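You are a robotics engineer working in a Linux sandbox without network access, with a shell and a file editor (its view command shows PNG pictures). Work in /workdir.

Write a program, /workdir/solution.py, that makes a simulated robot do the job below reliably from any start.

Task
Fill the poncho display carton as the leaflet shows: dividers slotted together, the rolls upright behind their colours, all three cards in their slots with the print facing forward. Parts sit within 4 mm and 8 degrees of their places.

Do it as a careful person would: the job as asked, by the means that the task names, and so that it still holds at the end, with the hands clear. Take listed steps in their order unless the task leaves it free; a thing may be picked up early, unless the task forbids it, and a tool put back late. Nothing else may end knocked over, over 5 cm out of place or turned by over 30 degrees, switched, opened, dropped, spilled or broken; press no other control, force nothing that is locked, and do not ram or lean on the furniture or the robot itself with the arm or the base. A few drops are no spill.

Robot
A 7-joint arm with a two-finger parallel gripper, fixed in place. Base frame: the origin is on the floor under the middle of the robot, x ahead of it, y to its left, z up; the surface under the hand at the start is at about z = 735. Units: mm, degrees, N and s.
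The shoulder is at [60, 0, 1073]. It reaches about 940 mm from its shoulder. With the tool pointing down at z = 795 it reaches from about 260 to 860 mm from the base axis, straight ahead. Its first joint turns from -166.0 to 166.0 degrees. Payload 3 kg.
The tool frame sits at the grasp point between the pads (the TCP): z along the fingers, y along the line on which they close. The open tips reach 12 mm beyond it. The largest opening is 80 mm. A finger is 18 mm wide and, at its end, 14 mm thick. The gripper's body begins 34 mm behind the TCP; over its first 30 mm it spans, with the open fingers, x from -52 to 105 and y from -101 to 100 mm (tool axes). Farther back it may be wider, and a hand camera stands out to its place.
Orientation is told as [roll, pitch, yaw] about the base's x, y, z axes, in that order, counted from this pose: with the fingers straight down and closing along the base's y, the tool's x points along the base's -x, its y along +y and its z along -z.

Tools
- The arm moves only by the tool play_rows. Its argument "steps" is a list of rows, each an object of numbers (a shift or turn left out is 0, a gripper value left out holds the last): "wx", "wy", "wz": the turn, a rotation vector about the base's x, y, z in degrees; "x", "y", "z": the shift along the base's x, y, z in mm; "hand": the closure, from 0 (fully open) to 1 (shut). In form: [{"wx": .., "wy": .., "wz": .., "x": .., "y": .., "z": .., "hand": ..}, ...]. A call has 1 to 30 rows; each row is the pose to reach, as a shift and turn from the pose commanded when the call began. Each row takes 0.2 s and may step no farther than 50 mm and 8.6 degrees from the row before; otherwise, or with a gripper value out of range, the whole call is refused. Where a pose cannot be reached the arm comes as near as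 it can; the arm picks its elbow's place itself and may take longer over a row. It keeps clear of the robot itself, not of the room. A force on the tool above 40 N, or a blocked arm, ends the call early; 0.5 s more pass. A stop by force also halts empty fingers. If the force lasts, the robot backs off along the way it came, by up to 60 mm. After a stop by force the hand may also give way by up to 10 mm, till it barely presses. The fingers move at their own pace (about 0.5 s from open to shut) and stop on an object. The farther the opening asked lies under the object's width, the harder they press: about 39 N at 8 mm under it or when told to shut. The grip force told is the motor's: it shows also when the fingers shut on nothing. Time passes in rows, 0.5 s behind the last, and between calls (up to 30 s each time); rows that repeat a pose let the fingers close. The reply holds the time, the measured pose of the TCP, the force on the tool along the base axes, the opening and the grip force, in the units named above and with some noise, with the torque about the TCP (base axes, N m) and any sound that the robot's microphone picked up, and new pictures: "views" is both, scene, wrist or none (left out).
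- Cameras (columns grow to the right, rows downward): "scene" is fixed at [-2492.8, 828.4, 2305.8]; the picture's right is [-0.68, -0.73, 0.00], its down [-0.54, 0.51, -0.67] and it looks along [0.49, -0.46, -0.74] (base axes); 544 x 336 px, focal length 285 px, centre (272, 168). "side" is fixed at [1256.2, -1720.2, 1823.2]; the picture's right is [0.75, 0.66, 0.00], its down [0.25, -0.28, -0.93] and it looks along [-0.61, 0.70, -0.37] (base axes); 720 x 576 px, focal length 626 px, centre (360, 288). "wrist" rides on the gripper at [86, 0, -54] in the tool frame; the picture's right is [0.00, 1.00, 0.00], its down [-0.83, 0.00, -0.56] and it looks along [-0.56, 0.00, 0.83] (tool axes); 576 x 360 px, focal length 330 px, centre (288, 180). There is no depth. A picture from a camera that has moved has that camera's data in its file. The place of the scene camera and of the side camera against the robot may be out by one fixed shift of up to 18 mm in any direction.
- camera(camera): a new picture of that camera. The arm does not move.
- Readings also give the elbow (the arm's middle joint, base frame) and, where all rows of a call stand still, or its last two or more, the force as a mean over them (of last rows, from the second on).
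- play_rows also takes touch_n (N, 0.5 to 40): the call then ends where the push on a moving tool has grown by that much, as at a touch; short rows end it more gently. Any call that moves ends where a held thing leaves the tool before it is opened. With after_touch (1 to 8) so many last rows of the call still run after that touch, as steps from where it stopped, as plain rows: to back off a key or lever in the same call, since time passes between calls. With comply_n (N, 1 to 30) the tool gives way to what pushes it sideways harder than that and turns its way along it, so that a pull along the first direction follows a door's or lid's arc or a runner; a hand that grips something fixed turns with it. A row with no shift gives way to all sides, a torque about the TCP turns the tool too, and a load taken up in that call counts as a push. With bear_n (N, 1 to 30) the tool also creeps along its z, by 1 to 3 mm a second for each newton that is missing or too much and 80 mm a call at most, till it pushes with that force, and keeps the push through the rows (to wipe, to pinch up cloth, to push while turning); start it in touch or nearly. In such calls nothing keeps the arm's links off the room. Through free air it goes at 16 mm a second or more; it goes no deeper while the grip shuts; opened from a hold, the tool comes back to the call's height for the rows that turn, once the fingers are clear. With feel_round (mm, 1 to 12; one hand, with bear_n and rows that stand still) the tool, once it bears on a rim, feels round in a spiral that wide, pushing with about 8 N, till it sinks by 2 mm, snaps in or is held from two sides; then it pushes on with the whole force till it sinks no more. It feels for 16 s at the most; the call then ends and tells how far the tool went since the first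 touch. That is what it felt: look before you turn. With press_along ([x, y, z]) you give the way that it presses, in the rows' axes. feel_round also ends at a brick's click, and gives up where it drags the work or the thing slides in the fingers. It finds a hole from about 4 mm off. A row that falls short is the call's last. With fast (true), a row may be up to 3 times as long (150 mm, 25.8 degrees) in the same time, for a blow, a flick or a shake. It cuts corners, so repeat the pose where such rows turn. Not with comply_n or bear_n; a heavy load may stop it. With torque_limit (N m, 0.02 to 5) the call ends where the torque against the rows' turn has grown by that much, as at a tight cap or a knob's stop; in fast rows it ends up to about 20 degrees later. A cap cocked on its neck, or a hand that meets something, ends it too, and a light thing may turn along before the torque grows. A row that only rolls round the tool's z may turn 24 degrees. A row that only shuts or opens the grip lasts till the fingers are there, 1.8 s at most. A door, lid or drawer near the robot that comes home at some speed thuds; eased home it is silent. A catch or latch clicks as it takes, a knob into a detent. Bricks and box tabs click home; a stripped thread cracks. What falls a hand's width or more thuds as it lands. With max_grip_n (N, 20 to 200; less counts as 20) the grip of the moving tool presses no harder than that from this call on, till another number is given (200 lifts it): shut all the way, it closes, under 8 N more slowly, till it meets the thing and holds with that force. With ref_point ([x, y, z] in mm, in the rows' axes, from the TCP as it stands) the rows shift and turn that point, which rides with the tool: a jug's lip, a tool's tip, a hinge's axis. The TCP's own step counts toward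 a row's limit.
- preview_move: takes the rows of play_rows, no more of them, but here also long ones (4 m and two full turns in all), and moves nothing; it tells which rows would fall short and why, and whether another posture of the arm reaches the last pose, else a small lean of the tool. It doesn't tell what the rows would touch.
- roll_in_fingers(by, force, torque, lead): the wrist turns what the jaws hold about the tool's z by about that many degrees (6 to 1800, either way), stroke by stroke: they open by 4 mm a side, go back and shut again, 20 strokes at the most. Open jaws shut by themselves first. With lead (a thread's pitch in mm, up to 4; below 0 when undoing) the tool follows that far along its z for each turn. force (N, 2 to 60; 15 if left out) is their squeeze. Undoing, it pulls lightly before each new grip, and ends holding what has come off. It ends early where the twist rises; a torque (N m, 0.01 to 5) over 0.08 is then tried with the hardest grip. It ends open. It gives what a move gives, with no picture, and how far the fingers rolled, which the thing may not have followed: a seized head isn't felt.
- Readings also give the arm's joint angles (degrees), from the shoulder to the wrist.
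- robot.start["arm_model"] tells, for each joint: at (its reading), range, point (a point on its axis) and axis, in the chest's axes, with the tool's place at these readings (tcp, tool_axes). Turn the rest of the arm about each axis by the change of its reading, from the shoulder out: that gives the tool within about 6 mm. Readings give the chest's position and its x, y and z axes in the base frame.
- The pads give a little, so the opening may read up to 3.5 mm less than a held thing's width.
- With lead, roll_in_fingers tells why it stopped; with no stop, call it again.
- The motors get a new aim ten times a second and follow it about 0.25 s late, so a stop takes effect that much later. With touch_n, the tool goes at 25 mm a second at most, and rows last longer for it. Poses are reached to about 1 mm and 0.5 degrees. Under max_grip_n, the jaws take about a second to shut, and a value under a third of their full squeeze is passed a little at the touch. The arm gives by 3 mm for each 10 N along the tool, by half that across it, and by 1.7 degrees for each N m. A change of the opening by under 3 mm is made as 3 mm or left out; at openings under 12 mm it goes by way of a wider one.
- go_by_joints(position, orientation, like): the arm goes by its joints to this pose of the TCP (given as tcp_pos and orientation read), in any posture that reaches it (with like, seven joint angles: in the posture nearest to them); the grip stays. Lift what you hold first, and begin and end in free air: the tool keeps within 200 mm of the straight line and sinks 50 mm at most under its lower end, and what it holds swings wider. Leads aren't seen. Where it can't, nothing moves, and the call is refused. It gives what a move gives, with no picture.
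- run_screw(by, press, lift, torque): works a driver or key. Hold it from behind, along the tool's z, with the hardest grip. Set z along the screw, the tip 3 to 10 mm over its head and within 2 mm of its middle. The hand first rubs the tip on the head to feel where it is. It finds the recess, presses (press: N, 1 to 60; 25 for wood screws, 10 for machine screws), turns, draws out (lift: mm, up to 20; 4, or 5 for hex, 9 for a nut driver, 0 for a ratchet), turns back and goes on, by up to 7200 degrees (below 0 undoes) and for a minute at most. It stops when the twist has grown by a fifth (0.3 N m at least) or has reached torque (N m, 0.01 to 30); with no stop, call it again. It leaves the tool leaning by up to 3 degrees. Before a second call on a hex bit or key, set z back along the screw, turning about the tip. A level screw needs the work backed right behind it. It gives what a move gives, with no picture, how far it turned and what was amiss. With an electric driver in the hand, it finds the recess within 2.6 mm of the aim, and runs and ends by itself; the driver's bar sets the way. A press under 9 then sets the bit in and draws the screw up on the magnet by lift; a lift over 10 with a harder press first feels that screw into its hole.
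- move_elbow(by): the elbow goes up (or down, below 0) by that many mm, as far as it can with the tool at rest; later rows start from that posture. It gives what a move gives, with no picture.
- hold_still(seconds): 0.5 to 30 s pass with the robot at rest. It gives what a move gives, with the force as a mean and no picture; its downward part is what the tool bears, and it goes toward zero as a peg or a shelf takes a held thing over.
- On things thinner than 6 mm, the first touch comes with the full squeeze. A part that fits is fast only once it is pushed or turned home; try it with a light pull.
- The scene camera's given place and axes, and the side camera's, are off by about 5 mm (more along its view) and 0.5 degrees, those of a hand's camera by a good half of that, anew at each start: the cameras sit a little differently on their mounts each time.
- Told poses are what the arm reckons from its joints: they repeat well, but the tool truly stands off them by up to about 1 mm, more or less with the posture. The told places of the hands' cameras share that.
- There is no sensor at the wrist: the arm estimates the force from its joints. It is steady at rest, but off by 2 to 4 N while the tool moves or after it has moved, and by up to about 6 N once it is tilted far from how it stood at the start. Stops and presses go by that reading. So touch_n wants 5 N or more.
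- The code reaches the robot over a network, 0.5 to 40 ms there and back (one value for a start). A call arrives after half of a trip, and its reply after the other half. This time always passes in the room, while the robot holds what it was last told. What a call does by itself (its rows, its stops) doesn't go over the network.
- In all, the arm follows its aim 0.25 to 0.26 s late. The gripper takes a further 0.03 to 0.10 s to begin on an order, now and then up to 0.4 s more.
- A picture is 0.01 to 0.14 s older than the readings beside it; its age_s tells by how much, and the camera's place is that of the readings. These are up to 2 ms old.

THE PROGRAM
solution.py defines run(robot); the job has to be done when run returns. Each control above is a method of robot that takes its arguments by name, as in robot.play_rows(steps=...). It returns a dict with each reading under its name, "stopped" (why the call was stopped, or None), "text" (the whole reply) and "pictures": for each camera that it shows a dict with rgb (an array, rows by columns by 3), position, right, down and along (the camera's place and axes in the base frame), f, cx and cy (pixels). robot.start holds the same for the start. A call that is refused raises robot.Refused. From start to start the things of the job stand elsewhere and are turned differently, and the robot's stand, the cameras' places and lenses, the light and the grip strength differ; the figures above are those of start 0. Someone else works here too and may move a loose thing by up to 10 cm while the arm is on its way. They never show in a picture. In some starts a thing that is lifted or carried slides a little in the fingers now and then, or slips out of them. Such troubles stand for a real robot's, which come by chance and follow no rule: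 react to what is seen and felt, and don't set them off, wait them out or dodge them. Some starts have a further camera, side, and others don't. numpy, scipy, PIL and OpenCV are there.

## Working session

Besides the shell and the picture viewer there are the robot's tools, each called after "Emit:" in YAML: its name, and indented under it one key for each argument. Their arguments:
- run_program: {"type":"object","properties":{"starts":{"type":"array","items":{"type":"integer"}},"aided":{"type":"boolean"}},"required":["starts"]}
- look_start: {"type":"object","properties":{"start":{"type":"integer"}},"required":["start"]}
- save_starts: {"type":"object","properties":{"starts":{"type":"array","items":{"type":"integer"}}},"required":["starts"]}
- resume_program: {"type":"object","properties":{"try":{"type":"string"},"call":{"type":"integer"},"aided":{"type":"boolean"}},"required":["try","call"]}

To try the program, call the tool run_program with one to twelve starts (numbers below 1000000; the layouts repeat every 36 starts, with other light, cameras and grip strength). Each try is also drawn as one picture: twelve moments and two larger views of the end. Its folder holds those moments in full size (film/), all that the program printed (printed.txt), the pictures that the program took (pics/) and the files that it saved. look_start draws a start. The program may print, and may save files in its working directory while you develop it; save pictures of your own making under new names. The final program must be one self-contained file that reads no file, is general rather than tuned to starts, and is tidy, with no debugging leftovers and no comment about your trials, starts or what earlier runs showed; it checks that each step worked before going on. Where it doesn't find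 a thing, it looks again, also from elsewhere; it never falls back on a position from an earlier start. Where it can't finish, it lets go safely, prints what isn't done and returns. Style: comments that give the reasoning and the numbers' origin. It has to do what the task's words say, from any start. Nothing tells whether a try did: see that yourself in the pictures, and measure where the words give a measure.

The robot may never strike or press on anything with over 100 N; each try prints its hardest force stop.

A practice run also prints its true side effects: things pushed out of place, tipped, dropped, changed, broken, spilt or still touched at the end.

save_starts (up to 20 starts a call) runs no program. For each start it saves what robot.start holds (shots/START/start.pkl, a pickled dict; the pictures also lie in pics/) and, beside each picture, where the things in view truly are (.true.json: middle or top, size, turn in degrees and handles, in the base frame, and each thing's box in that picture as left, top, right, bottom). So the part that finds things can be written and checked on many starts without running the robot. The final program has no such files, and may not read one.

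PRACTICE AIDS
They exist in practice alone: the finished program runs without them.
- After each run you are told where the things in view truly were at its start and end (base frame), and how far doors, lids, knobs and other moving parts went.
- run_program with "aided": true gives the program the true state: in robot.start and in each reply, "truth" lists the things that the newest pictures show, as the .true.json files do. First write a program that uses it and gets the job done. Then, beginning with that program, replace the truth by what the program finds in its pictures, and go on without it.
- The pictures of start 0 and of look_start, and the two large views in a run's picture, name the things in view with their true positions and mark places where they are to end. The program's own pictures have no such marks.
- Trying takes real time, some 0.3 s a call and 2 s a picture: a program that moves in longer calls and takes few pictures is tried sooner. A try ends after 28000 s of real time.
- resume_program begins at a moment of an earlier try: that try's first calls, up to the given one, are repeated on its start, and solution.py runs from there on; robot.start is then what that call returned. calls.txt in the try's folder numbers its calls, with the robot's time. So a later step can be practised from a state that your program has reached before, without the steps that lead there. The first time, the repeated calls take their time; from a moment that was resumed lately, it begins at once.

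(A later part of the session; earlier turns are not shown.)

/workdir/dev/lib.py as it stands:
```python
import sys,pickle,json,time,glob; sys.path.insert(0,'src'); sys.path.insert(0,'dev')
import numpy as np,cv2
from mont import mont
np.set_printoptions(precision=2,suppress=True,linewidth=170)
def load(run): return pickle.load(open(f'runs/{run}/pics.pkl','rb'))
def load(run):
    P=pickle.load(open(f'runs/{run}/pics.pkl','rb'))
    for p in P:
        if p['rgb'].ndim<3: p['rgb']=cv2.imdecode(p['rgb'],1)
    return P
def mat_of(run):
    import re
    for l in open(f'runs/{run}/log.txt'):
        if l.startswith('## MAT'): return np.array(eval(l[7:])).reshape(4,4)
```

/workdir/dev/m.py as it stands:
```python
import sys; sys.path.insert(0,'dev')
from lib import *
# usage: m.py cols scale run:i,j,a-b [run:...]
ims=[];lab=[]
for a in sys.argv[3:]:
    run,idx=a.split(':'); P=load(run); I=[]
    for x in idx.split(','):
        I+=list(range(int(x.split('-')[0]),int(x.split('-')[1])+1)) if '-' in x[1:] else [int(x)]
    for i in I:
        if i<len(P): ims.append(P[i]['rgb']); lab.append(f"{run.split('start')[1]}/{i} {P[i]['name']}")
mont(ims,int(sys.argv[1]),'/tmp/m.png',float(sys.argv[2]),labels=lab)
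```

```bash
cd /workdir; python3 dev/rec.py 023 | cut -c1-1900
```

```text
023_start128 1103 
  DROP bl@38 F24(-40,50,45|0,-.9,-.4|0,.4,-.9)0.58 F29(-39,50,45|0,.9,.4|0,.4,-.9)0.68 R@73(w30 o80 g-98,8 z0,-.6,-.8) L2 S0:12 S-1:-0 F38(-155,279,109|0,0,1|1,0,0)0.63 R@112(w0 o16 g-98,35 z0,-.9,-.5) REFUSED L-3 S0:12 S-1:11 S1:11 S-2:4 F47(-155,279,27|0,1,0|-1,0,0)0.70 =bl-1 =fl-0 
  DROP ls@212 F68(-98,270,13|0,-1,0|0,0,1)0.82 F73(-98,270,12|0,1,0|0,0,-1)0.87 P@246(-55,0) F79(-136,260,12|-.4,.9,0|0,0,-1)0.69 R@267(w45 o50 g69,58 z.7,.3,-.7) SCOOP MISSED F87(-133,261,12|.3,-.9,0|-.1,0,1)0.71 P@298(-43,-43) F93(-143,240,12|-.8,.7,0|0,0,-1)0.67 P@319(-28,-48) F99(-145,223,12|-1,.1,0|0,0,1)0.63 R@340(w0 o16 g79,48 z1,-.1,0) L-1 S0:0 F108(7,408,23|-1,0,0|0,.9,.4)0.53 F113(-70,277,75|0,0,1|-1,0,0)0.64 R@382(w0 o16 g-23,44 z0,1,-.3) REFUSED L1 S0:16 S-1:12 S1:12 S-2:2 F122(-69,272,29|0,-1,0|1,0,0)0.66 =ls37 MISSED L17 =ls21 MISSED L-1 =ls21 MISSED L2 =ls19 MISSED L-1 =ls19 MISSED L-2 =ls20 MISSED L-0 =ls20 MISSED L-0 =ls20 MISSED L1 =ls19 MISSED L-0 T@567[the left short divider does not go into its slot] L-8 S0:15 S-1:4 F158(-69,280,28|0,1,0|1,0,0)0.67 F163(-69,280,27|0,1,0|1,0,0)0.71 =ls51 MISSED L-1 =ls37 MISSED L17 =ls19 MISSED L-1 =ls20 MISSED <674 ['go', 'swing'] the held thing left the tool; the commanded pose i> T@674[it slipped out of the fingers] F184(-170,-33,1|0,1,0|0,0,-1)0.72 F189(-170,-33,0|0,1,0|0,0,-1)0.75 P@701(43,43) short(-25,-25,0) F195(-168,-30,0|0,1,0|0,0,1)0.70 P@722(43,43) short(-27,-27,1) F201(-170,-26,0|0,-1,0|0,0,-1)0.69 P@743(51,30) short(-35,-20,-0) F207(-173,-25,0|0,1,0|0,0,-1)0.72 P@764(51,30) short(-33,-20,-0) F213(-175,-23,1|.1,1,0|0,0,1)0.70 P@785(55,15) short(-21,-6,0) F219(-153,-27,0|.3,.9,0|0,0,-1)0.73 P@806(-32,0) <811 ['restand', 'push'] stopped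 in row 7: the force on the tool passed its> F225(-175,-21,1|-.4,-.9,0|0,0,-1)0.71 P@827(0,58) F231(-153,19,1|.6,.8,0|0,0,-1)0.69 P@848(-39,39) F237(-178,18,1|-1,-.1,0|0,0,-1)0.77 R@869(w15 o80 g-69,44 z.6,-.8,-.2) REFUSED L-4 S0:12 S-1:11 S1:11 S-2:11 S2:11 S-2:0 F246(-70,279,27|0,1,0|1,0,0)0.69 =ls44 MISSED L-3 =ls-0 =ms36 MISSED L17 =ms20 MISSED L-2 =ms21 MISSED L2 =ms19 MISSED L-2 =ms20 MISSED L-0 =ms20 MISSED L1 =ms19 MISSED L-3 =ms21 MISSED L1 =ms46 MISSED L-4 T@1103
023_start129 579 
  DROP bl@36 F23(-96,146,27|0,1,0|1,0,-.2)0.62 R@61(w0 o50 g-8,44 z-.2,0,-1) L-0 S0:15 S-1:15 S1:14 S-2:14 S2:14 S-2:13 S2:13 S0:13 S-1:2 F32(-155,270,28|0,-1,0|-1,0,0)0.63 =bl-0 
  DROP fl@146 F48(-71,159,77|0,-.9,.3|-1,0,.1)0.57 F53(-71,159,76|0,.9,-.3|1,0,-.1)0.61 R@181(w0 o16 g-8,44 z-.1,-.3,-.9) L-0 S0:0 F62(-111,275,28|0,1,0|1,0,0)0.73 =fl0 
  DROP ls@250 F78(-98,284,13|0,1,0|0,0,-1)0.82 F83(-99,283,12|0,1,0|0,0,1)0.87 P@284(-55,-0) F89(-139,273,12|.4,-.9,0|0,0,-1)0.73 P@305(-30,-8) F95(-149,266,12|-.6,.8,0|0,0,-1)0.69 R@326(w45 o26 g-79,48 z.5,-.5,-.7) SCOOP MISSED F103(-150,259,12|-.6,.8,0|0,0,-1)0.71 R@357(w30 o50 g79,48 z.6,-.7,-.5) SCOOP MISSED F111(-151,252,12|-.7,.8,0|0,0,-1)0.71 R@388(w30 o50 g79,48 z.6,-.7,-.5) SCOOP MISSED F119(-150,241,12|-.7,.7,0|0,0,-1)0.71 R@419(w15 o16 g-69,58 z.9,.2,-.3) REFUSED SCOOP MISSED F127(-144,247,12|.6,-.8,0|0,0,-1)0.72 P@450(-26,-15) F133(-151,237,12|.8,-.6,0|0,0,1)0.73 R@471(w0 o16 g-79,48 z1,.1,0) REFUSED ENTRY(5,4,4) L-4 S0:13 S-1:0 F142(-69,276,28|0,1,0|1,0,0)0.66 =ls0 =ms-0 =rs-0
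023_start130 159 =bl0 =fl0 
  DROP ls@84 F32(-50,290,27|0,-1,0|-.6,0,.8)0.65 F37(-50,290,27|0,-1,0|.6,0,-.8)0.68 R@118(w45 o50 g-38,44 z-.1,-.2,-1) SCOOP MISSED F45(-98,286,34|.1,-1,0|-.8,-.1,.6)0.76 R@149(w15 o50 g-8,44 z-.3,0,-.9) ENTRY(6,6,25) T@157[the arm was short of its aim] !!<run_path>.Trouble: the arm was short of its aim !!During handling of the above exception, another exception occurred: !!<run_path>.Trouble: the arm was short of its aim
023_start131 288 =bl-0 =fl-0 
  DROP ls@86 F33(-57,216,12|0,-1,0|0,0,1)0.67 F38(-57,217,11|0,1,0|0,0,-1)0.71 P@121(-17,-30) F44(-57,194,11|.2,-1,-.1|0,-.1,1)0.68 P@142(-30,-52) F50(-79,149,8|.2,-1,-.1|0,.1,-1)0.64 P@163(-57,0) F56(-106,149,6|-.5,.9,.1|0,-.1,1)0.71 P@184(-55,-15) F62(-129,141,6|.7,-.8,-.1|.1,-.1,1)0.66 R@205(w30 o26 g-79,8 z.7,-.4,-.6) L-2 S0:0 F71(-63,272,76|.1,0,1|1,0,-.1)0.61 R@244(w0 o16 g38,44 z0,1,-.3) L-1 S0:18 S-1:12 S1:12 S-2:12 S2:12 S-2:13 S2:13 S0:14 S-1:14 S1:10 S-2:15 S2:15 S-2:14 S2:14 T@288[the left short divider does not go back into its stand] !!<run_path>.Stuck: the left short divider does not go back into its stand
023_start132 501 
  DROP bl@51 F31(-74,68,75|0,.9,.5|-1,.1,-.2)0.58 F36(-74,69,75|0,.9,.5|1,-.1,.2)0.60 R@86(w0 o16 g-8,44 z.2,.5,-.9) L-3 S0:16 S-1:15 S1:16 S-2:15 S2:15 S-2:15 S2:14 S0:13 S-1:2 F45(-155,285,28|0,-1,0|-1,0,0)0.67 =bl-0 =fl0 
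  DROP ls@196 F66(-74,218,40|-.3,-.9,0|.9,-.3,0)0.59 F71(-74,218,39|-.3,-.9,0|-.9,.3,0)0.61 R@231(w0 o16 g-8,44 z0,0,-1) L-0 S0:14 S-1:12 S1:12 S-2:3 F80(-68,271,27|0,-1,0|-1,0,0)0.62 =ls-0 
  DROP ms@306 F96(-56,279,12|0,1,0|0,0,-1)0.78 F101(-56,279,12|0,-1,0|0,0,-1)0.84 P@340(-55,-0) F107(-100,270,13|-.3,.9,0|0,0,-1)0.74 P@361(-54,-14) F113(-135,246,12|-.7,.7,0|0,0,-1)0.59 F118(-135,246,12|-.7,.7,0|0,0,1)0.61 R@392(w45 o26 g79,48 z.5,-.5,-.7) SCOOP MISSED F126(-129,241,13|.7,-.7,0|0,0,-1)0.66 P@423(-39,-39) F132(-138,219,13|-1,.2,0|0,0,1)0.68 R@444(w0 o16 g79,48 z1,0,0) REFUSED L-2 S0:1 F141(-22,275,76|.1,0,1|-1,0,.1)0.60 F146(-21,274,77|.1,0,1|-1,0,.1)0.62 R@486(w0 o16 g38,44 z0,1,-.2) REFUSED T@500[the arm was short of its aim] REFUSED !!<run_path>.Trouble: the arm was short of its aim !!During handling of the above exception, another exception occurred: !!<run_path>.Trouble: the arm was short of its aim
023_start133 650 
  DROP bl@34 F22(-38,54,45|.1,.9,.4|0,.4,-.9)0.65 F27(-37,54,45|-.1,-.9,-.4|0,.4,-.9)0.73 R@69(w30 o80 g-98,8 z-.1,-.6,-.8) L2 S0:12 S-1:12 S1:12 S-2:0 F36(-156,282,107|0,0,1|1,0,0)0.59 F41(-156,283,107|0,0,1|1,0,0)0.64 R@122(w0 o16 g87,44 z0,-.9,-.5) L-2 S0:12 S-1:3 F50(-155,276,28|0,1,0|1,0,0)0.69 =bl-1 =fl-0 
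  DROP ls@218 F71(-98,272,12|0,-1,0|0,0,-1)0.82 F76(-99,272,12|0,-1,0|0,0,-1)0.87 P@252(-55,0) F82(-136,261,12|.4,-.9,0|0,0,1)0.69 P@273(-39,-39) F88(-146,243,13|.8,-.6,0|0,0,1)0.64 R@294(w45 o26 g79,48 z.5,-.5,-.7) SCOOP MISSED F96(-143,236,12|-.8,.6,0|0,0,-1)0.67 R@325(w15 o16 g-79,48 z.9,-.3,-.3) <347 ['put_in_stand', 'go'] stopped in row 2: the held thing left the tool; th> T@347[it slipped out of the fingers] F107(-73,186,65|0,-.9,.4|-1,0,0)0.60 R@364(w0 o16 g-65,8 z0,.9,-.4) L-2 S0:15 S-1:15 S1:15 S-2:15 S2:15 S-2:15 S2:15 S0:15 S-1:15 S1:15 S-2:15 S2:-0 F116(-133,390,70|0,-.4,.9|0,-.9,-.4)0.53 F121(-63,274,76|0,0,1|1,0,0)0.54 R@428(w15 o80 g-23,44 z.2,-.9,-.2) SCOOP MISSED F129(-120,275,11|1,0,0|0,0,-1)0.63 P@458(-29,-51) F135(-134,257,13|-.9,.5,0|0,0,-1)0.56 F140(-134,257,13|-.9,.5,0|0,0,-1)0.58 P@489(-28,-48) F146(-144,219,13|-1,0,0|0,0,-1)0.58 F151(-143,219,13|-1,0,0|0,0,-1)0.61 P@520(-0,-55) F157(-154,181,6|.9,-.5,0|.1,.2,-1)0.72 P@541(-22,22) F163(-156,180,1|-.9,.5,0|0,0,1)0.73 R@562(w30 o16 g79,8 z.8,-.4,-.5) <583 ['go', 'swing'] the held thing left the tool; the commanded pose i> T@583[it slipped out of the fingers] F174(25,22,37|0,-1,0|-.9,0,-.4)0.57 F179(24,18,33|0,1,0|.9,0,.4)0.53 F184(25,-10,37|0,1,0|-1,0,-.3)0.56 F189(25,11,37|0,1,0|-1,0,-.3)0.55 F194(-190,324,70|.5,-.8,.4|-.2,-.6,-.8)0.62 F199(25,-2,37|0,-1,0|-1,0,-.3)0.50 T@650[the left short divider was not found] !!<run_path>.Stuck: the left short divider was not found
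023_start134 631 
  DROP bl@36 =bl-0 
  DROP fl@76 F30(-12,35,41|0,-.9,-.3|0,-.3,.9)0.64 F35(-12,35,41|0,-.9,-.3|0,-.3,.9)0.72 R@111(w30 o80 g-112,21 z-.5,-.5,-.7) SCOOP MISSED F43(-16,18,37|0,.9,.3|0,.3,-.9)0.75 R@141(w30 o80 g-98,21 z.4,-.6,-.7) SCOOP MISSED F51(-16,-10,36|0,1,.3|0,.3,-1)0.74 P@171(-55,0) <178 ['restand', 'push'] stopped in row 7: the force on the tool passed its> short(33,-1,6) F57(-31,-9,37|0,1,.3|0,.3,-1)0.73 P@192(-55,0) F63(-79,-12,63|-.1,-1,0|0,0,-1)0.68 R@213(w30 o50 g-55,5 z.7,-.5,-.5) SCOOP MISSED F71(-56,-10,62|-.1,-1,0|0,0,-1)0.64 P@244(-54,14) F77(-55,-10,63|-.2,-1,0|0,0,-1)0.62 P@265(-54,14) F83(-55,-10,62|.2,1,0|0,0,-1)0.62 P@286(-54,14) F89(-56,-10,62|.2,1,0|0,0,-1)0.61 P@307(-54,14) F95(-55,-10,63|-.1,-1,0|0,0,-1)0.62 P@328(-54,14) F101(-55,-10,62|.1,1,0|0,0,-1)0.61 P@349(-54,14) F107(-55,-10,63|-.2,-1,0|0,0,-1)0.60 P@370(-54,14) F113(-55,-10,63|.1,1,0|0,0,-1)0.61 P@391(-54,14) F119(-55,-10,63|-.2,-1,0|0,0,-1)0.62 P@412(-54,14) F125(-55,-10,63|-.1,-1,0|0,0,-1)0.61 P@433(-54,14) F131(-55,-10,62|-.2,-1,0|0,0,-1)0.62 P@454(-54,14) F137(-55,-10,63|.2,1,0|0,0,-1)0.61 P@475(-54,14) F143(-55,-10,62|-.2,-1,0|0,0,-1)0.61 P@496(-54,14) F149(-55,-10,63|-.2,-1,0|0,0,-1)0.61 P@517(-54,14) F155(-55,-10,62|-.2,-1,0|0,0,-1)0.61 P@538(-54,14) F161(-56,-10,63|-.2,-1,0|0,0,-1)0.61 P@559(-54,14) F167(-55,-10,62|-.2,-1,0|0,0,-1)0.61 P@580(-54,14) F173(-56,-10,62|.1,1,0|0,0,1)0.62 P@601(-54,14) F179(-55,-10,63|.1,1,0|0,0,-1)0.61 P@622(-54,14) T@631[the front long divider could not be brought back into its s] !!<run_path>.Stuck: the front long divider could not be brought back into its stand
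023_start135 144 =bl0 
  DROP fl@59 F27(-86,231,22|0,-1,0|.8,0,-.6)0.63 F32(-86,231,22|0,-1,0|.8,0,-.6)0.64 R@94(w30 o80 g-8,44 z-.1,0,-1) L5 S0:17 S-1:17 S1:17 S-2:17 S2:16 S-2:16 S2:15 S0:16 S-1:16 S1:16 S-2:16 S2:15 S-2:15 S2:12 T@144[the front long divider does not go back into its stand] !!<run_path>.Stuck: the front long divider does not go back into its stand
023_start136 155 
  DROP bl@34 F22(-187,277,2|0,1,0|.4,0,-.9)0.64 F27(-188,277,1|0,1,0|.5,0,-.9)0.68 P@68(-30,-0) F33(-194,277,-2|0,-1,0|.3,0,-1)0.57 F38(-194,277,-2|0,1,0|.3,0,-.9)0.60 P@99(-30,0) F44(-196,276,-2|.1,1,0|.2,0,-1)0.58 F49(-196,277,-3|.1,1,0|.2,0,-1)0.61 P@130(-30,-0) F55(-208,278,-5|-.2,-1,-.1|.3,0,-.9)0.68 R@151(w0 o16 g-102,51 z.9,-.2,.3) REFUSED T@153[the arm was short of its aim] !!<run_path>.Trouble: the arm was short of its aim !!During handling of the above exception, another exception occurred: !!<run_path>.Trouble: the arm was short of its aim
023_start137 330 
  DROP bl@36 F23(-24,27,40|0,.9,.3|0,.3,-.9)0.60 F28(-24,26,40|0,-.9,-.3|0,.3,-.9)0.67 R@71(w30 o80 g-112,8 z0,-.7,-.7) SCOOP MISSED F36(-26,18,38|0,-.9,-.3|0,-.3,.9)0.69 R@101(w30 o80 g112,21 z-.6,-.4,-.7) SCOOP MISSED F44(-29,3,37|0,-1,-.3|0,.3,-1)0.65 P@131(-55,0) F50(-79,5,36|.1,-.9,-.3|0,.3,-1)0.58 F55(-79,5,36|-.1,.9,.3|0,.3,-1)0.61 R@162(w15 o80 g98,8 z.8,-.5,-.4) ENTRY(-28,-5,13) <169 ['restand', 'pick_up'] stopped in row 1: the force on the tool passed its> T@169[the arm was stopped in row 1: the force on the tool passed ] F64(-70,-1,35|.1,-.9,-.3|0,.3,-1)0.55 F69(-71,-0,36|.1,-.9,-.3|0,.3,-1)0.57 F74(-71,0,36|-.1,.9,.3|0,.3,-1)0.57 F79(-71,0,36|-.1,.9,.3|0,.3,-1)0.57 F84(-71,0,36|-.1,.9,.3|0,.3,-1)0.56 F89(-205,303,85|.7,-.5,.5|-.4,-.9,-.2)0.59 R@236(w0 o16 g-98,8 z-.7,.5,-.5) SCOOP MISSED F97(-176,457,117|0,.8,-.6|0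,-.6,-.8)0.49 F102(-153,431,100|-.1,.1,1|.1,1,-.1)0.48 F107(-144,430,105|-.2,.1,1|.1,1,-.1)0.47 F112(-69,-4,61|-.1,1,.1|0,0,-1)0.51 F117(-71,0,36|.1,-.9,-.3|0,.3,-1)0.52 F122(-71,1,36|.1,-.9,-.3|0,.3,-1)0.54 F127(-71,0,35|.1,-.9,-.3|0,.3,-1)0.57 F132(-71,1,35|.1,-.9,-.3|0,.3,-1)0.58 T@330[the back long divider was not found] !!<run_path>.Stuck: the back long divider was not found
```

```bash
cd /workdir; awk '/^94 t=/,/^122 t=/' runs/023_start135/log.txt | sed 's/fit_sheets\/restand\///' | cut -c1-170; grep -E "rack|track" runs/023_start135/log.txt; echo; awk '/^118 t=/,/^135 t=/' runs/023_start130/log.txt | sed 's/fit_sheets\/restand\///' | cut -c1-170; python3 dev/m.py 4 0.7 023_start135:29,33,34,35 023_start130:34,38,39,40
```

```text
94 t=198.7 find_fallen_sheet/views_round/look  p=[ 40.83 231.61 280.41] F=[-0.2, -0.4, -1.8] w=80.0 g=0.0 q3=3.5 PIC 32
## FOUND [-86.31 230.55  21.73] [ 0.   -1.    0.01] [ 0.82 -0.   -0.57] 0.64
## WAYS [0.32 0.32 1.18 1.18]
## RISE 0
## OFF [  9.57 -44.73  -1.23] 0.82 0.82
## RESCUE -21.21 30 80 [ 0.   -7.88 44.  ] [ 0.  0. -1.] [0. 0. 1.] [-0.09 -0.01 -1.  ]
95 t=231.7 pick_up/go/swing  p=[-102.53  223.4   259.61] F=[0.6, 0.9, -0.9] w=80.0 g=0.0 q3=8.1
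96 t=238.3 pick_up/go {'touch_n': 15} p=[-102.46  223.61  105.51] F=[0.1, 0.4, -0.6] w=80.0 g=0.0 q3=8.6
97 t=240.1 pick_up {'touch_n': 10} p=[-102.54  223.68   75.21] F=[0.5, 0.0, -0.3] w=80.0 g=0.1 q3=8.4
98 t=241.0 pick_up/look  p=[-102.54  223.68   75.41] F=[0.4, 0.1, -0.3] w=80.0 g=0.0 q3=8.4 PIC 33
99 t=243.5 pick_up {'touch_n': 8} p=[-106.    222.75   35.61] F=[-0.1, -1.0, -1.6] w=80.0 g=0.0 q3=8.1
## ENTRY [ 0.09 -0.26 -0.1 ]
100 t=244.4 pick_up/look  p=[-105.99  222.61   35.61] F=[-0.1, -0.9, -1.5] w=80.0 g=0.0 q3=8.1 PIC 34
101 t=245.7 pick_up  p=[-104.58  222.75   37.41] F=[-0.4, 0.0, -0.8] w=71.9 g=0.2 q3=8.1
102 t=246.4 pick_up  p=[-102.39  222.27   38.51] F=[1.4, 1.3, -1.6] w=63.2 g=1.4 q3=8.1
103 t=247.7 pick_up  p=[-100.97  222.42   39.31] F=[4.6, 1.6, -3.5] w=54.8 g=2.8 q3=8.1
104 t=248.9 pick_up  p=[-99.63 222.64  40.71] F=[4.1, 4.7, -2.9] w=46.7 g=3.0 q3=8.1
105 t=249.6 pick_up  p=[-98.57 222.15  41.11] F=[4.6, 3.8, -1.8] w=38.3 g=3.4 q3=8.2
106 t=250.5 pick_up  p=[-98.36 222.36  41.91] F=[4.1, 4.0, -2.8] w=30.2 g=3.6 q3=8.2
107 t=251.4 pick_up  p=[-97.65 221.94  42.41] F=[4.4, 4.5, -2.3] w=20.9 g=3.8 q3=8.1
108 t=252.4 pick_up  p=[-97.22 222.22  42.71] F=[3.1, 3.4, -1.3] w=12.5 g=2.2 q3=7.9
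109 t=253.3 pick_up/look  p=[-97.3  222.29  42.71] F=[3.1, 3.4, -1.3] w=12.5 g=2.5 q3=7.9 PIC 35
110 t=254.2 pick_up/grasp/set_jaws {'max_grip_n': 40} p=[-97.44 222.44  43.21] F=[5.3, 0.5, -0.2] w=3.2 g=43.9 q3=7.9
111 t=255.9 fit_sheets/restand  p=[-99.63 222.92  82.11] F=[1.3, -0.4, -1.0] w=2.9 g=44.4 q3=9.3
112 t=256.9 look  p=[-99.63 223.06  83.21] F=[0.1, 0.0, -1.5] w=2.9 g=43.8 q3=9.3 PIC 36
113 t=258.2 put_in_stand/go  p=[-100.05  222.49  229.51] F=[0.2, 0.4, -1.9] w=2.9 g=43.7 q3=12.5
114 t=259.5 put_in_stand/go/swing  p=[-117.88  267.45  230.21] F=[0.3, -0.2, -0.5] w=2.9 g=44.2 q3=-6.8
115 t=265.6 put_in_stand/go {'touch_n': 15} p=[-117.6   267.45   91.51] F=[0.0, -0.1, -1.3] w=2.9 g=43.8 q3=-5.7
116 t=268.8 put_in_stand {'touch_n': 12} p=[-116.61  266.89   61.01] F=[0.2, -0.7, 1.3] w=2.9 g=44.3 q3=-4.2 STOP: stopped in row 13 touch
## levelled 5.01
117 t=269.9 put_in_stand  p=[-112.38  270.3    71.41] F=[-0.2, -0.9, -0.8] w=2.9 g=44.2 q3=-7.3
118 t=271.5 put_in_stand {'touch_n': 7} p=[-112.39  271.01   65.71] F=[-0.2, -1.3, 2.1] w=2.9 g=44.1 q3=-6.9 STOP: stopped in row 5: touch
## STAND 0.00 16.70
119 t=272.4 put_in_stand  p=[-113.66  270.86   71.21] F=[-0.4, -0.4, -0.4] w=2.9 g=43.7 q3=-7.0
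120 t=273.8 put_in_stand {'touch_n': 7} p=[-113.59  270.65   65.81] F=[0.5, -0.2, -0.1] w=2.9 g=44.1 q3=-6.8 STOP: stopped in row 4: touch
## STAND -0.80 16.80
121 t=274.7 put_in_stand  p=[-112.24  270.73   72.01] F=[-0.6, 0.2, -0.9] w=2.9 g=43.7 q3=-6.8
122 t=276.3 put_in_stand {'touch_n': 7} p=[-111.96  270.45   65.61] F=[0.6, -0.1, -0.6] w=2.9 g=43.6 q3=-6.2 STOP: stopped in row 5: touch
## rack [ 0.57 -0.19  0.  ] 19
## track 19 [0.01 0.27] -0.04
## track 24 [ 0.32 -0.75] -0.19
## rack [-0.23  0.34  0.  ] 19

118 t=239.4 find_fallen_sheet/views_round/look  p=[ 40.4  267.39 280.49] F=[0.4, 1.3, -0.9] w=79.9 g=0.0 q3=4.5 PIC 37
## FOUND [-49.64 290.04  26.9 ] [ 0. -1.  0.] [ 0.63  0.   -0.77] 0.68
## WAYS [0.09 0.09 1.69 1.69]
## RISE 0
## OFF [-2.5  15.01  9.15] -0.63 0.63
## RESCUE 96.01 45 50 [  0.   -38.33  44.  ] [ 0.    0.26 -0.97] [0. 0. 1.] [-0.08 -0.18 -0.98]
119 t=270.3 pick_up/set_jaws {'max_grip_n': 200} p=[ 40.4  267.39 280.39] F=[0.5, 1.2, -0.9] w=49.9 g=0.1 q3=4.5
120 t=273.1 pick_up/go/swing  p=[-49.19 328.45 260.29] F=[0.1, 0.7, -1.0] w=49.9 g=0.0 q3=-5.3
121 t=279.9 pick_up/go {'touch_n': 15} p=[-41.05 334.88 102.99] F=[0.2, 1.1, -0.8] w=49.9 g=0.1 q3=-6.5
122 t=281.6 pick_up {'touch_n': 10} p=[-41.54 334.53  72.59] F=[0.4, 1.3, -1.2] w=49.9 g=0.0 q3=-6.1
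123 t=282.6 pick_up/look  p=[-41.54 334.53  72.99] F=[0.4, 1.1, -1.5] w=49.9 g=0.0 q3=-6.1 PIC 38
124 t=285.1 pick_up {'touch_n': 8} p=[-44.66 327.03  33.69] F=[-0.2, 1.7, 0.0] w=49.9 g=0.0 q3=-5.6
## ENTRY [-0.03 -0.11  0.14]
125 t=286.0 pick_up/look  p=[-44.59 327.25  33.89] F=[-0.4, 1.5, -0.3] w=49.9 g=0.1 q3=-5.6 PIC 39
126 t=287.2 pick_up  p=[-45.72 326.4   38.29] F=[5.0, 7.2, -4.9] w=46.2 g=5.1 q3=-5.7
127 t=288.5 pick_up  p=[-49.47 325.49  42.49] F=[5.7, 7.2, -8.0] w=44.9 g=14.3 q3=-5.8
128 t=289.7 pick_up  p=[-56.26 324.65  42.89] F=[2.7, 2.8, -13.2] w=43.8 g=30.5 q3=-5.7
129 t=290.4 pick_up  p=[-61.28 323.59  45.19] F=[3.7, 2.5, -16.9] w=43.3 g=30.0 q3=-5.6
130 t=291.1 pick_up  p=[-67.15 323.67  48.39] F=[2.5, 0.8, -16.1] w=43.1 g=28.9 q3=-5.6
131 t=291.9 pick_up  p=[-72.81 322.4   51.29] F=[4.3, 1.5, -16.3] w=42.9 g=27.7 q3=-5.5
132 t=293.1 pick_up  p=[-79.25 321.92  53.69] F=[4.8, 1.6, -16.4] w=41.8 g=34.8 q3=-5.6
133 t=293.8 pick_up  p=[-84.2  321.22  55.29] F=[4.1, 1.9, -16.4] w=41.8 g=35.0 q3=-5.5
134 t=294.8 pick_up/look  p=[-84.27 321.29  54.99] F=[4.3, 1.5, -16.2] w=41.4 g=34.8 q3=-5.5 PIC 40
135 t=300.3 pick_up/grasp/set_jaws {'max_grip_n': 40} p=[-84.41 321.29  55.09] F=[4.3, 1.5, -16.1] w=39.8 g=35.2 q3=-5.5
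```

View /tmp/m.png

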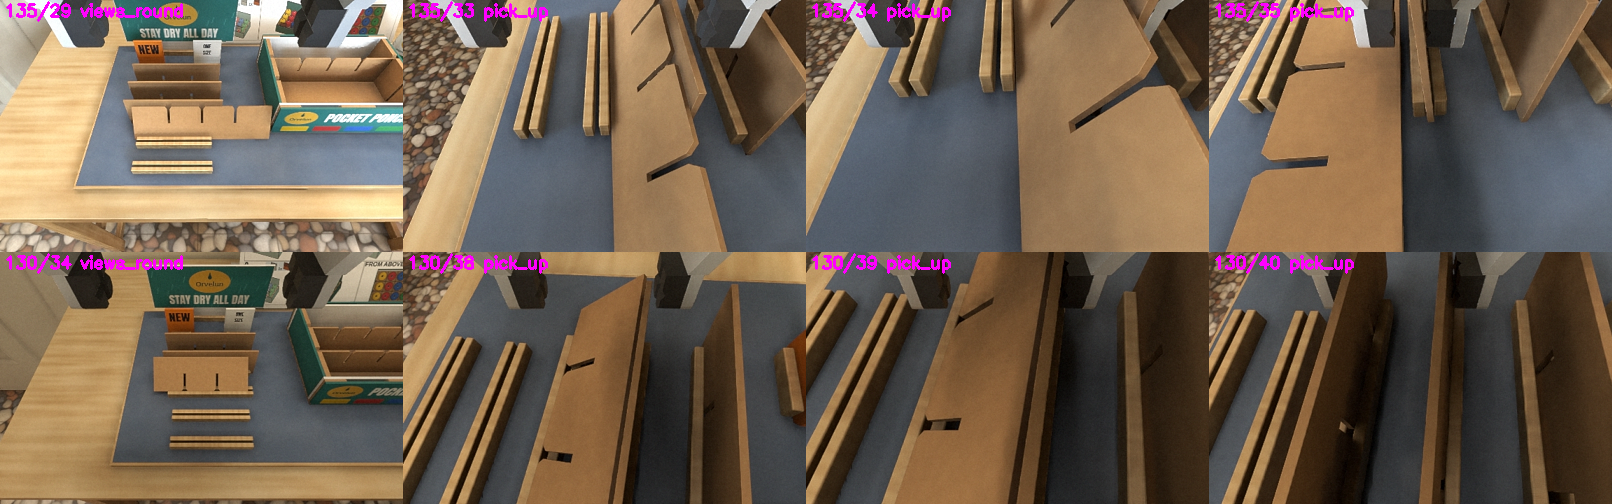

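```bash
cd /workdir; ls; wc -l src/*.py; cat src/a_base.py
```

```text
__pycache__
dev
pics
runs
shots
solution.py
src
start0
  386 src/a_base.py
  146 src/b2_fallen.py
  100 src/b_find.py
  502 src/c_job.py
  362 src/d_mend.py
   41 src/z_dev.py
 1537 total
from collections import namedtuple
from contextlib import suppress
from itertools import product
from operator import itemgetter

import cv2
import numpy as np
from scipy.optimize import least_squares
from scipy.spatial import cKDTree
from scipy.spatial.transform import Rotation

RIM = 63.0
TABLE_TO_MAT = 11.0
CAMERA_IN_TOOL = np.array([86.0, 0.0, -54.0])
CAMERA_TILT = 34.2
SHOULDER = np.array([60.0, 0.0, 1073.0])
WRIST_IN_TOOL = np.array([0.0, 0.0, -210.4])
STRETCH_LIMIT = 710.0
DOWN = np.diag([-1.0, 1.0, -1.0, 1.0])
first = itemgetter(0)


class Trouble(Exception):
    """A step did not work out; the text says which."""


class Lost(Trouble):
    """The held thing has left the fingers."""


class Stuck(Trouble):
    """Trying again would not help."""


# ---------------------------------------------------------------- geometry

def pose(x=0.0, y=0.0, z=0.0, rx=0.0, ry=0.0, rz=0.0):
    """A 4 x 4 pose: turned about x, y, z in that order (degrees), then shifted. Arrays give a stack."""
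    values = np.stack(np.broadcast_arrays(x, y, z, rx, ry, rz), -1)
    T = np.zeros((*values.shape[:-1], 4, 4))
    T[..., :3, :3] = Rotation.from_euler('xyz', values[..., 3:], degrees=True).as_matrix()
    T[..., :3, 3], T[..., 3, 3] = values[..., :3], 1.0
    return T


def apply(T, points):
    return np.asarray(points, float) @ T[:3, :3].T + T[:3, 3]


def inverse(T):
    return np.linalg.inv(T)


def unit(vector):
    return np.asarray(vector, float) / np.linalg.norm(vector)


def wrap(angle, middle=0.0):
    return (angle - middle + 180.0) % 360.0 - 180.0 + middle


def heading(T):
    return np.degrees(np.arctan2(T[1, 0], T[0, 0]))


def raised(T, by):
    return pose(z=by) @ T


def difference(start, goal):
    """The shift and the rotation vector (degrees) from one pose to another."""
    return goal[:3, 3] - start[:3, 3], Rotation.from_matrix(goal[:3, :3] @ start[:3, :3].T).as_rotvec(degrees=True)


def between(start, goal, part):
    shift, turn = difference(start, goal)
    T = pose(*(start[:3, 3] + part * shift))
    T[:3, :3] = Rotation.from_rotvec(part * turn, degrees=True).as_matrix() @ start[:3, :3]
    return T


def nearest_on_path(path, T):
    options = []
    for start, goal in zip(path, path[1:]):
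        way = goal[:3, 3] - start[:3, 3]
        options.append(between(start, goal, np.clip(way @ (T - start)[:3, 3] / (way @ way + 1e-9), 0, 1)))
    return min(options, key=lambda option: np.linalg.norm((option - T)[:3, 3]))


# ---------------------------------------------------------------- the arm

def wrist_of(tool):
    """How far the arm has to stretch for a tool pose, and the angles of the last two joints there."""
    x, y, z = (SHOULDER - tool[:3, 3]) @ tool[:3, :3] - WRIST_IN_TOOL
    aside = np.hypot(x, y) - 88.0
    stretch = np.hypot(aside, z)
    at_wrist = np.arccos(np.clip((392.8 ** 2 - 326.6 ** 2 + stretch ** 2) / (2 * 392.8 * stretch), -1, 1))
    return stretch, np.degrees(np.arctan2(aside, -z) - at_wrist) - 12.0, wrap(-np.degrees(np.arctan2(y, x)), -45.0)


def reachable(tool):
    stretch, sixth, seventh = wrist_of(tool)
    off_base = np.hypot(*apply(tool, WRIST_IN_TOOL)[:2]) > 240.0
    return off_base and 230.0 <= stretch <= STRETCH_LIMIT and -27.0 <= sixth <= 170.0 and -203.0 <= seventh <= 115.0


def within_reach(tool):
    """The pose, drawn toward the shoulder on its level as far as it takes to reach it."""
    inward = unit([*(SHOULDER - tool[:3, 3])[:2], 0.0])
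    for distance in range(0, 200, 5):
        nearer = pose(*(distance * inward)) @ tool
        if wrist_of(nearer)[0] <= STRETCH_LIMIT:
            break
    return nearer


def hand_boxes(opening):
    """The half of the hand on its +y side, as boxes in the tool frame (two corners of each)."""
    pad = opening / 2
    return np.array([((-9, pad, -8), (9, pad + 15, 12)), ((-11, pad, -34), (11, pad + 24, -8)),
                     ((-52, 0, -120), (33, 101, -34)), ((33, 0, -120), (105, 50, -38)),
                     ((-55, 0, -270), (55, 55, -120))])


def hand_corners(tool, opening):
    half = np.array([corner for box in hand_boxes(opening) for corner in product(*box.T)])
    return apply(tool, np.vstack([half, half * (1, -1, 1)]))


def room_for(tool, opening, points):
    """The least distance from the hand to some points."""
    seen = apply(inverse(tool), points)
    seen[:, 1] = np.abs(seen[:, 1])
    return min(np.linalg.norm(np.maximum(low - seen, seen - high).clip(0), axis=1).min()
               for low, high in hand_boxes(opening))


class Arm:
    """Moves the tool to poses given in the base frame and takes the wrist camera's pictures."""

    def __init__(self, robot):
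        self.robot = robot
        self.mount = np.eye(4)
        self.held_width = None
        self.note(robot.start)
        self.aim = self.tool

    def note(self, reply):
        self.reply = reply
        self.tool = pose(*reply['tcp_pos'], *reply['orientation']) @ DOWN
        self.opening = reply['gripper_width']
        self.stopped = reply.get('stopped')

    def check_hold(self):
        left = 'left the tool' in (self.stopped or '')
        if left:
            self.aim = self.tool
        if self.held_width is not None and (left or self.opening < 0.3 * self.held_width):
            self.held_width = None
            raise Lost('it slipped out of the fingers')

    def move(self, *path, step=40.0, opening=None, rest=0, **options):
        """Go through the poses in straight lines. False if the robot stopped on the way."""
        poses, last = [], self.aim
        for goal in path:
            shift, turn = difference(last, goal)
            count = int(max(np.linalg.norm(shift) / step, np.linalg.norm(turn) / 7.0)) + 1
            poses += [between(last, goal, part) for part in np.arange(1, count + 1) / count]
            last = goal
        poses += [last] * rest
        for index in range(0, len(poses), 30):
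            batch, rows = poses[index:index + 30], []
            for T in batch:
                values = np.concatenate(difference(self.aim, T)).tolist()
                rows.append(dict(zip(('x', 'y', 'z', 'wx', 'wy', 'wz'), values)))
                if opening is not None:
                    rows[-1]['hand'] = 1.0 - opening / 80.0
            self.note(self.robot.play_rows(steps=rows, **options))
            self.aim = nearest_on_path([self.aim] + batch, self.tool) if self.stopped else batch[-1]
            if not self.stopped and np.linalg.norm((self.tool - self.aim)[:3, 3]) > 10.0:
                self.aim, self.stopped = self.tool, 'short of its aim'
            self.check_hold()
            if self.stopped:
                return False
        return True

    def swing(self, goal):
        """Go by the joints, through free air, into the posture with the elbow upright."""
        wrist = apply(goal, WRIST_IN_TOOL) - SHOULDER
        like = [np.degrees(np.arctan2(wrist[1], wrist[0])), 20, 0, 110, 0, 55, wrist_of(goal)[2]]
        turn = Rotation.from_matrix((goal @ DOWN)[:3, :3]).as_euler('xyz', degrees=True)
        try:
            self.note(self.robot.go_by_joints(position=goal[:3, 3].tolist(), orientation=turn.tolist(),
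                                              like=[float(angle) for angle in like]))
        except self.robot.Refused:
            log('REFUSED')
            long_way = abs(like[6] - wrist_of(self.aim)[2]) > 180
            return self.move(between(self.aim, goal, 0.5) @ pose(rz=180 * long_way), goal)
        self.aim = self.tool if self.stopped else goal
        self.check_hold()
        return not self.stopped

    def set_jaws(self, opening, squeeze=200):
        """Open or shut at rest; such a row lasts until the fingers are there."""
        self.held_width = None
        if abs(self.opening - opening) > 1.0:
            self.move(rest=1, opening=opening, max_grip_n=squeeze)

    def grasp(self, width, squeeze):
        """Shut the jaws; True if they hold something of that width."""
        self.set_jaws(0, squeeze)
        if max(1.0, width - 4.0) < self.opening < width + 2.0:
            self.held_width = self.opening
        return self.held_width is not None

    def view(self):
        return View(self.reply['pictures']['wrist'], self.tool, self.mount)

    def look(self):
        self.move(rest=2, views='wrist')
        return self.view()


# ---------------------------------------------------------------- pictures

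class View:
    """One wrist picture, with the camera's pose in the base frame."""

    def __init__(self, picture, tool, mount):
        self.rgb = np.asarray(picture['rgb'], np.float32)
        self.focal = picture['f']
        self.centre = np.array([picture['cx'], picture['cy']]) - 0.5
        axes = np.array([picture['right'], picture['down'], picture['along']]).T
        self.told = pose(*apply(tool, CAMERA_IN_TOOL))
        self.told[:3, :3] = Rotation.from_matrix(axes).as_matrix()
        self.camera = self.told @ mount

    def project(self, points, camera=None):
        seen = apply(inverse(self.camera if camera is None else camera), points)
        return self.centre + self.focal * seen[..., :2] / np.maximum(seen[..., 2:], 1.0)

    def colours(self, points):
        """The colours at a grid of points; NaN outside the picture."""
        pixels = self.project(points).astype(np.float32)
        flat = pixels.reshape(-1, pixels.shape[-2], 2)
        found = cv2.remap(self.rgb, flat[..., 0], flat[..., 1], cv2.INTER_LINEAR,
                          borderMode=cv2.BORDER_CONSTANT, borderValue=(np.nan,) * 3)
        return found.reshape(*pixels.shape[:-1], 3)

    def plan(self, frame, half_x, half_y, pitch):
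        """The picture as a map of the frame's x-y plane: rows along x, columns along y."""
        x, y = (np.arange(-round(half / pitch), round(half / pitch) + 1) * pitch for half in (half_x, half_y))
        grid = np.stack([*np.meshgrid(x, y, indexing='ij'), np.zeros((len(x), len(y)))], -1)
        return self.colours(apply(frame, grid)), x, y

    def on_level(self, pixel, z):
        """Where the ray through a pixel meets the level z."""
        ray = self.camera[:3, :3] @ [*((np.asarray(pixel) - self.centre) / self.focal), 1.0]
        return self.camera[:3, 3] + ray * (z - self.camera[2, 3]) / ray[2]


def looking_at(target, yaw, distance, pitch=0.0):
    """The tool pose that has the target in the middle of the wrist picture."""
    tool = pose(rz=yaw) @ pose(ry=pitch) @ DOWN
    tilt = np.radians(CAMERA_TILT)
    spot = CAMERA_IN_TOOL + distance * np.array([-np.sin(tilt), 0.0, np.cos(tilt)])
    tool[:3, 3] = target - tool[:3, :3] @ spot
    return tool


def shifted(image, rows, columns):
    """image[r + rows, c + columns] at each place r, c; 0 beyond the border."""
    move = np.float32([[1, 0, -columns], [0, 1, -rows]])
    return cv2.warpAffine(image, move, image.shape[1::-1])


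def fall_along(view, frame, spots, across, along, channel, search):
    """Where one colour channel falls most steeply across a line, near each of the spots.

    Gives the offsets along `across` (mm) and the falls (log ratio), 0 where none is seen.
    """
    offsets = np.arange(-search - 1.5, search + 1.55, 0.1)
    grid = (spots[:, None, None] + np.linspace(-1, 1, 7)[:, None, None] * along + offsets[:, None] * across)
    level = view.colours(apply(frame, grid))[..., channel].mean(1)
    whole = np.isfinite(level).all(1)
    level = np.nan_to_num(level)
    slope = -np.gradient(cv2.GaussianBlur(level, (0, 1), 4.0, borderType=cv2.BORDER_REPLICATE), axis=1)
    best = 15 + slope[:, 15:-15].argmax(1)
    index = np.arange(len(spots))
    fall = np.log((level[index, best - 12] + 10) / (level[index, best + 12] + 10))
    inside = (best > 15) & (best < len(offsets) - 16)
    return offsets[best], np.where(whole & inside, fall, 0.0)


# ---------------------------------------------------------------- the carton

RED, GREEN, BLUE = 0, 1, 2
WHITE_EDGE = 82.0
LINER_EDGE = 111.3
Edge = namedtuple('Edge', 'spots across channel')
RIM_EDGES = ([Edge([(side * WHITE_EDGE, v, RIM) for v in range(-105, 106, 10)], (side, 0, 0), BLUE) for side in (-1, 1)]
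             + [Edge([(u, side * LINER_EDGE, RIM) for u in (-70, -60, -50, -40, -13, -4, 4, 13, 40, 50, 60, 70)],
                     (0, side, 0), RED) for side in (-1, 1)])
MAT_EDGES = [Edge([(-181.5, v, 0) for v in range(10, 401, 15)], (1, 0, 0), RED),
             Edge([(u, 415.0, 0) for u in range(-170, 101, 15)], (0, -1, 0), RED)]


def spot_carton(view, rim_z):
    """The best match of the rim's pattern in a picture: its score and the carton frame."""
    middle = view.on_level(view.centre, rim_z)
    best, pitch = (0.0, None), 2.0
    for yaw in range(0, 180, 2):
        frame = pose(*middle, rz=yaw)
        colours, x, y = view.plan(frame, 400, 400, pitch)
        level = np.log(colours + 10)
        blue, green = level[..., BLUE].copy(), level[..., GREEN] - level[..., RED]
        score = np.inf
        for side in (-1, 1):
            white = np.clip(np.nan_to_num(blue - shifted(blue, 2 * side, 0)), -0.5, 0.5)
            white = cv2.dilate(cv2.blur(white, (105, 1)), np.ones((3, 1)))
            liner = np.clip(np.nan_to_num(green - shifted(green, 0, -2 * side)), -0.5, 0.5)
            liner = cv2.dilate(cv2.blur(liner, (1, 71)), np.ones((1, 3)))
            score = np.minimum(score, np.minimum(shifted(white, side * (WHITE_EDGE - 2) / pitch, 0),
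                                                 shifted(liner, 0, side * (LINER_EDGE + 2) / pitch)))
        row, column = np.unravel_index(score.argmax(), score.shape)
        if score[row, column] > best[0]:
            carton = frame @ pose(x[row], y[column], -RIM)
            facing_away = carton[:2, 0] @ carton[:2, 3] > 0
            best = score[row, column], carton if facing_away else carton @ pose(rz=180)
    return best


def edge_marks(view, frame, edges, search):
    """Pixels seen on the edges, each with its edge's point and direction."""
    marks = []
    for spots, across, channel in edges:
        spots, across = np.array(spots, float), np.array(across)
        along = np.abs(across[[1, 0, 2]])
        offset, fall = fall_along(view, frame, spots, across, 4.0 * along, channel, search)
        pixels = view.project(apply(frame, spots + offset[:, None] * across))
        marks += [(*pixel, *spot, *along) for pixel, spot in zip(pixels[fall > 0.25], spots[fall > 0.25])]
    return np.array(marks).reshape(-1, 8)


def mark_errors(view, camera, frame, marks):
    """How many pixels each mark lies beside its edge."""
    start = view.project(apply(frame, marks[:, 2:5]), camera)
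    way = view.project(apply(frame, marks[:, 2:5] + marks[:, 5:]), camera) - start
    off = marks[:, :2] - start
    return (way[:, 0] * off[:, 1] - way[:, 1] * off[:, 0]) / np.linalg.norm(way, axis=1)


def fit_edges(view, frame, edges, searches, free_height=False):
    """The frame whose edges fit one picture, and how many marks agree with it.

    The count is that of the edges along x or of those along y, whichever is less.
    """
    for search in searches:
        marks = edge_marks(view, frame, edges, search)
        if len(marks) < 12:
            return frame, 0

        def moved(p):
            return frame @ pose(p[0], p[1], p[3] * free_height, rz=p[2])

        fit = least_squares(lambda p: np.r_[mark_errors(view, view.camera, moved(p), marks), 0.02 * p],
                            np.zeros(4), loss='soft_l1', f_scale=0.3)
        frame = moved(fit.x)
    return frame, int(marks[np.abs(fit.fun[:-4]) < 0.8, 5:7].sum(0).min())


def fit_mount(views, cartons):
    """The camera's true place on its mount and the carton frame, from several views of the rim."""
    marks = [edge_marks(view, carton, RIM_EDGES, 1.5) for view, carton in zip(views, cartons)]

    def unpack(p):
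        return pose(*p[:6]), cartons[0] @ pose(*p[6:9], rz=p[9])

    def errors(p):
        mount, carton = unpack(p)
        return np.concatenate([mark_errors(view, view.told @ mount, carton, seen)
                               for view, seen in zip(views, marks)])

    fit = least_squares(errors, np.zeros(10), loss='soft_l1', f_scale=0.3)
    fit = least_squares(errors, fit.x, loss='cauchy', f_scale=0.4)
    return *unpack(fit.x), np.median(np.abs(fit.fun))
```

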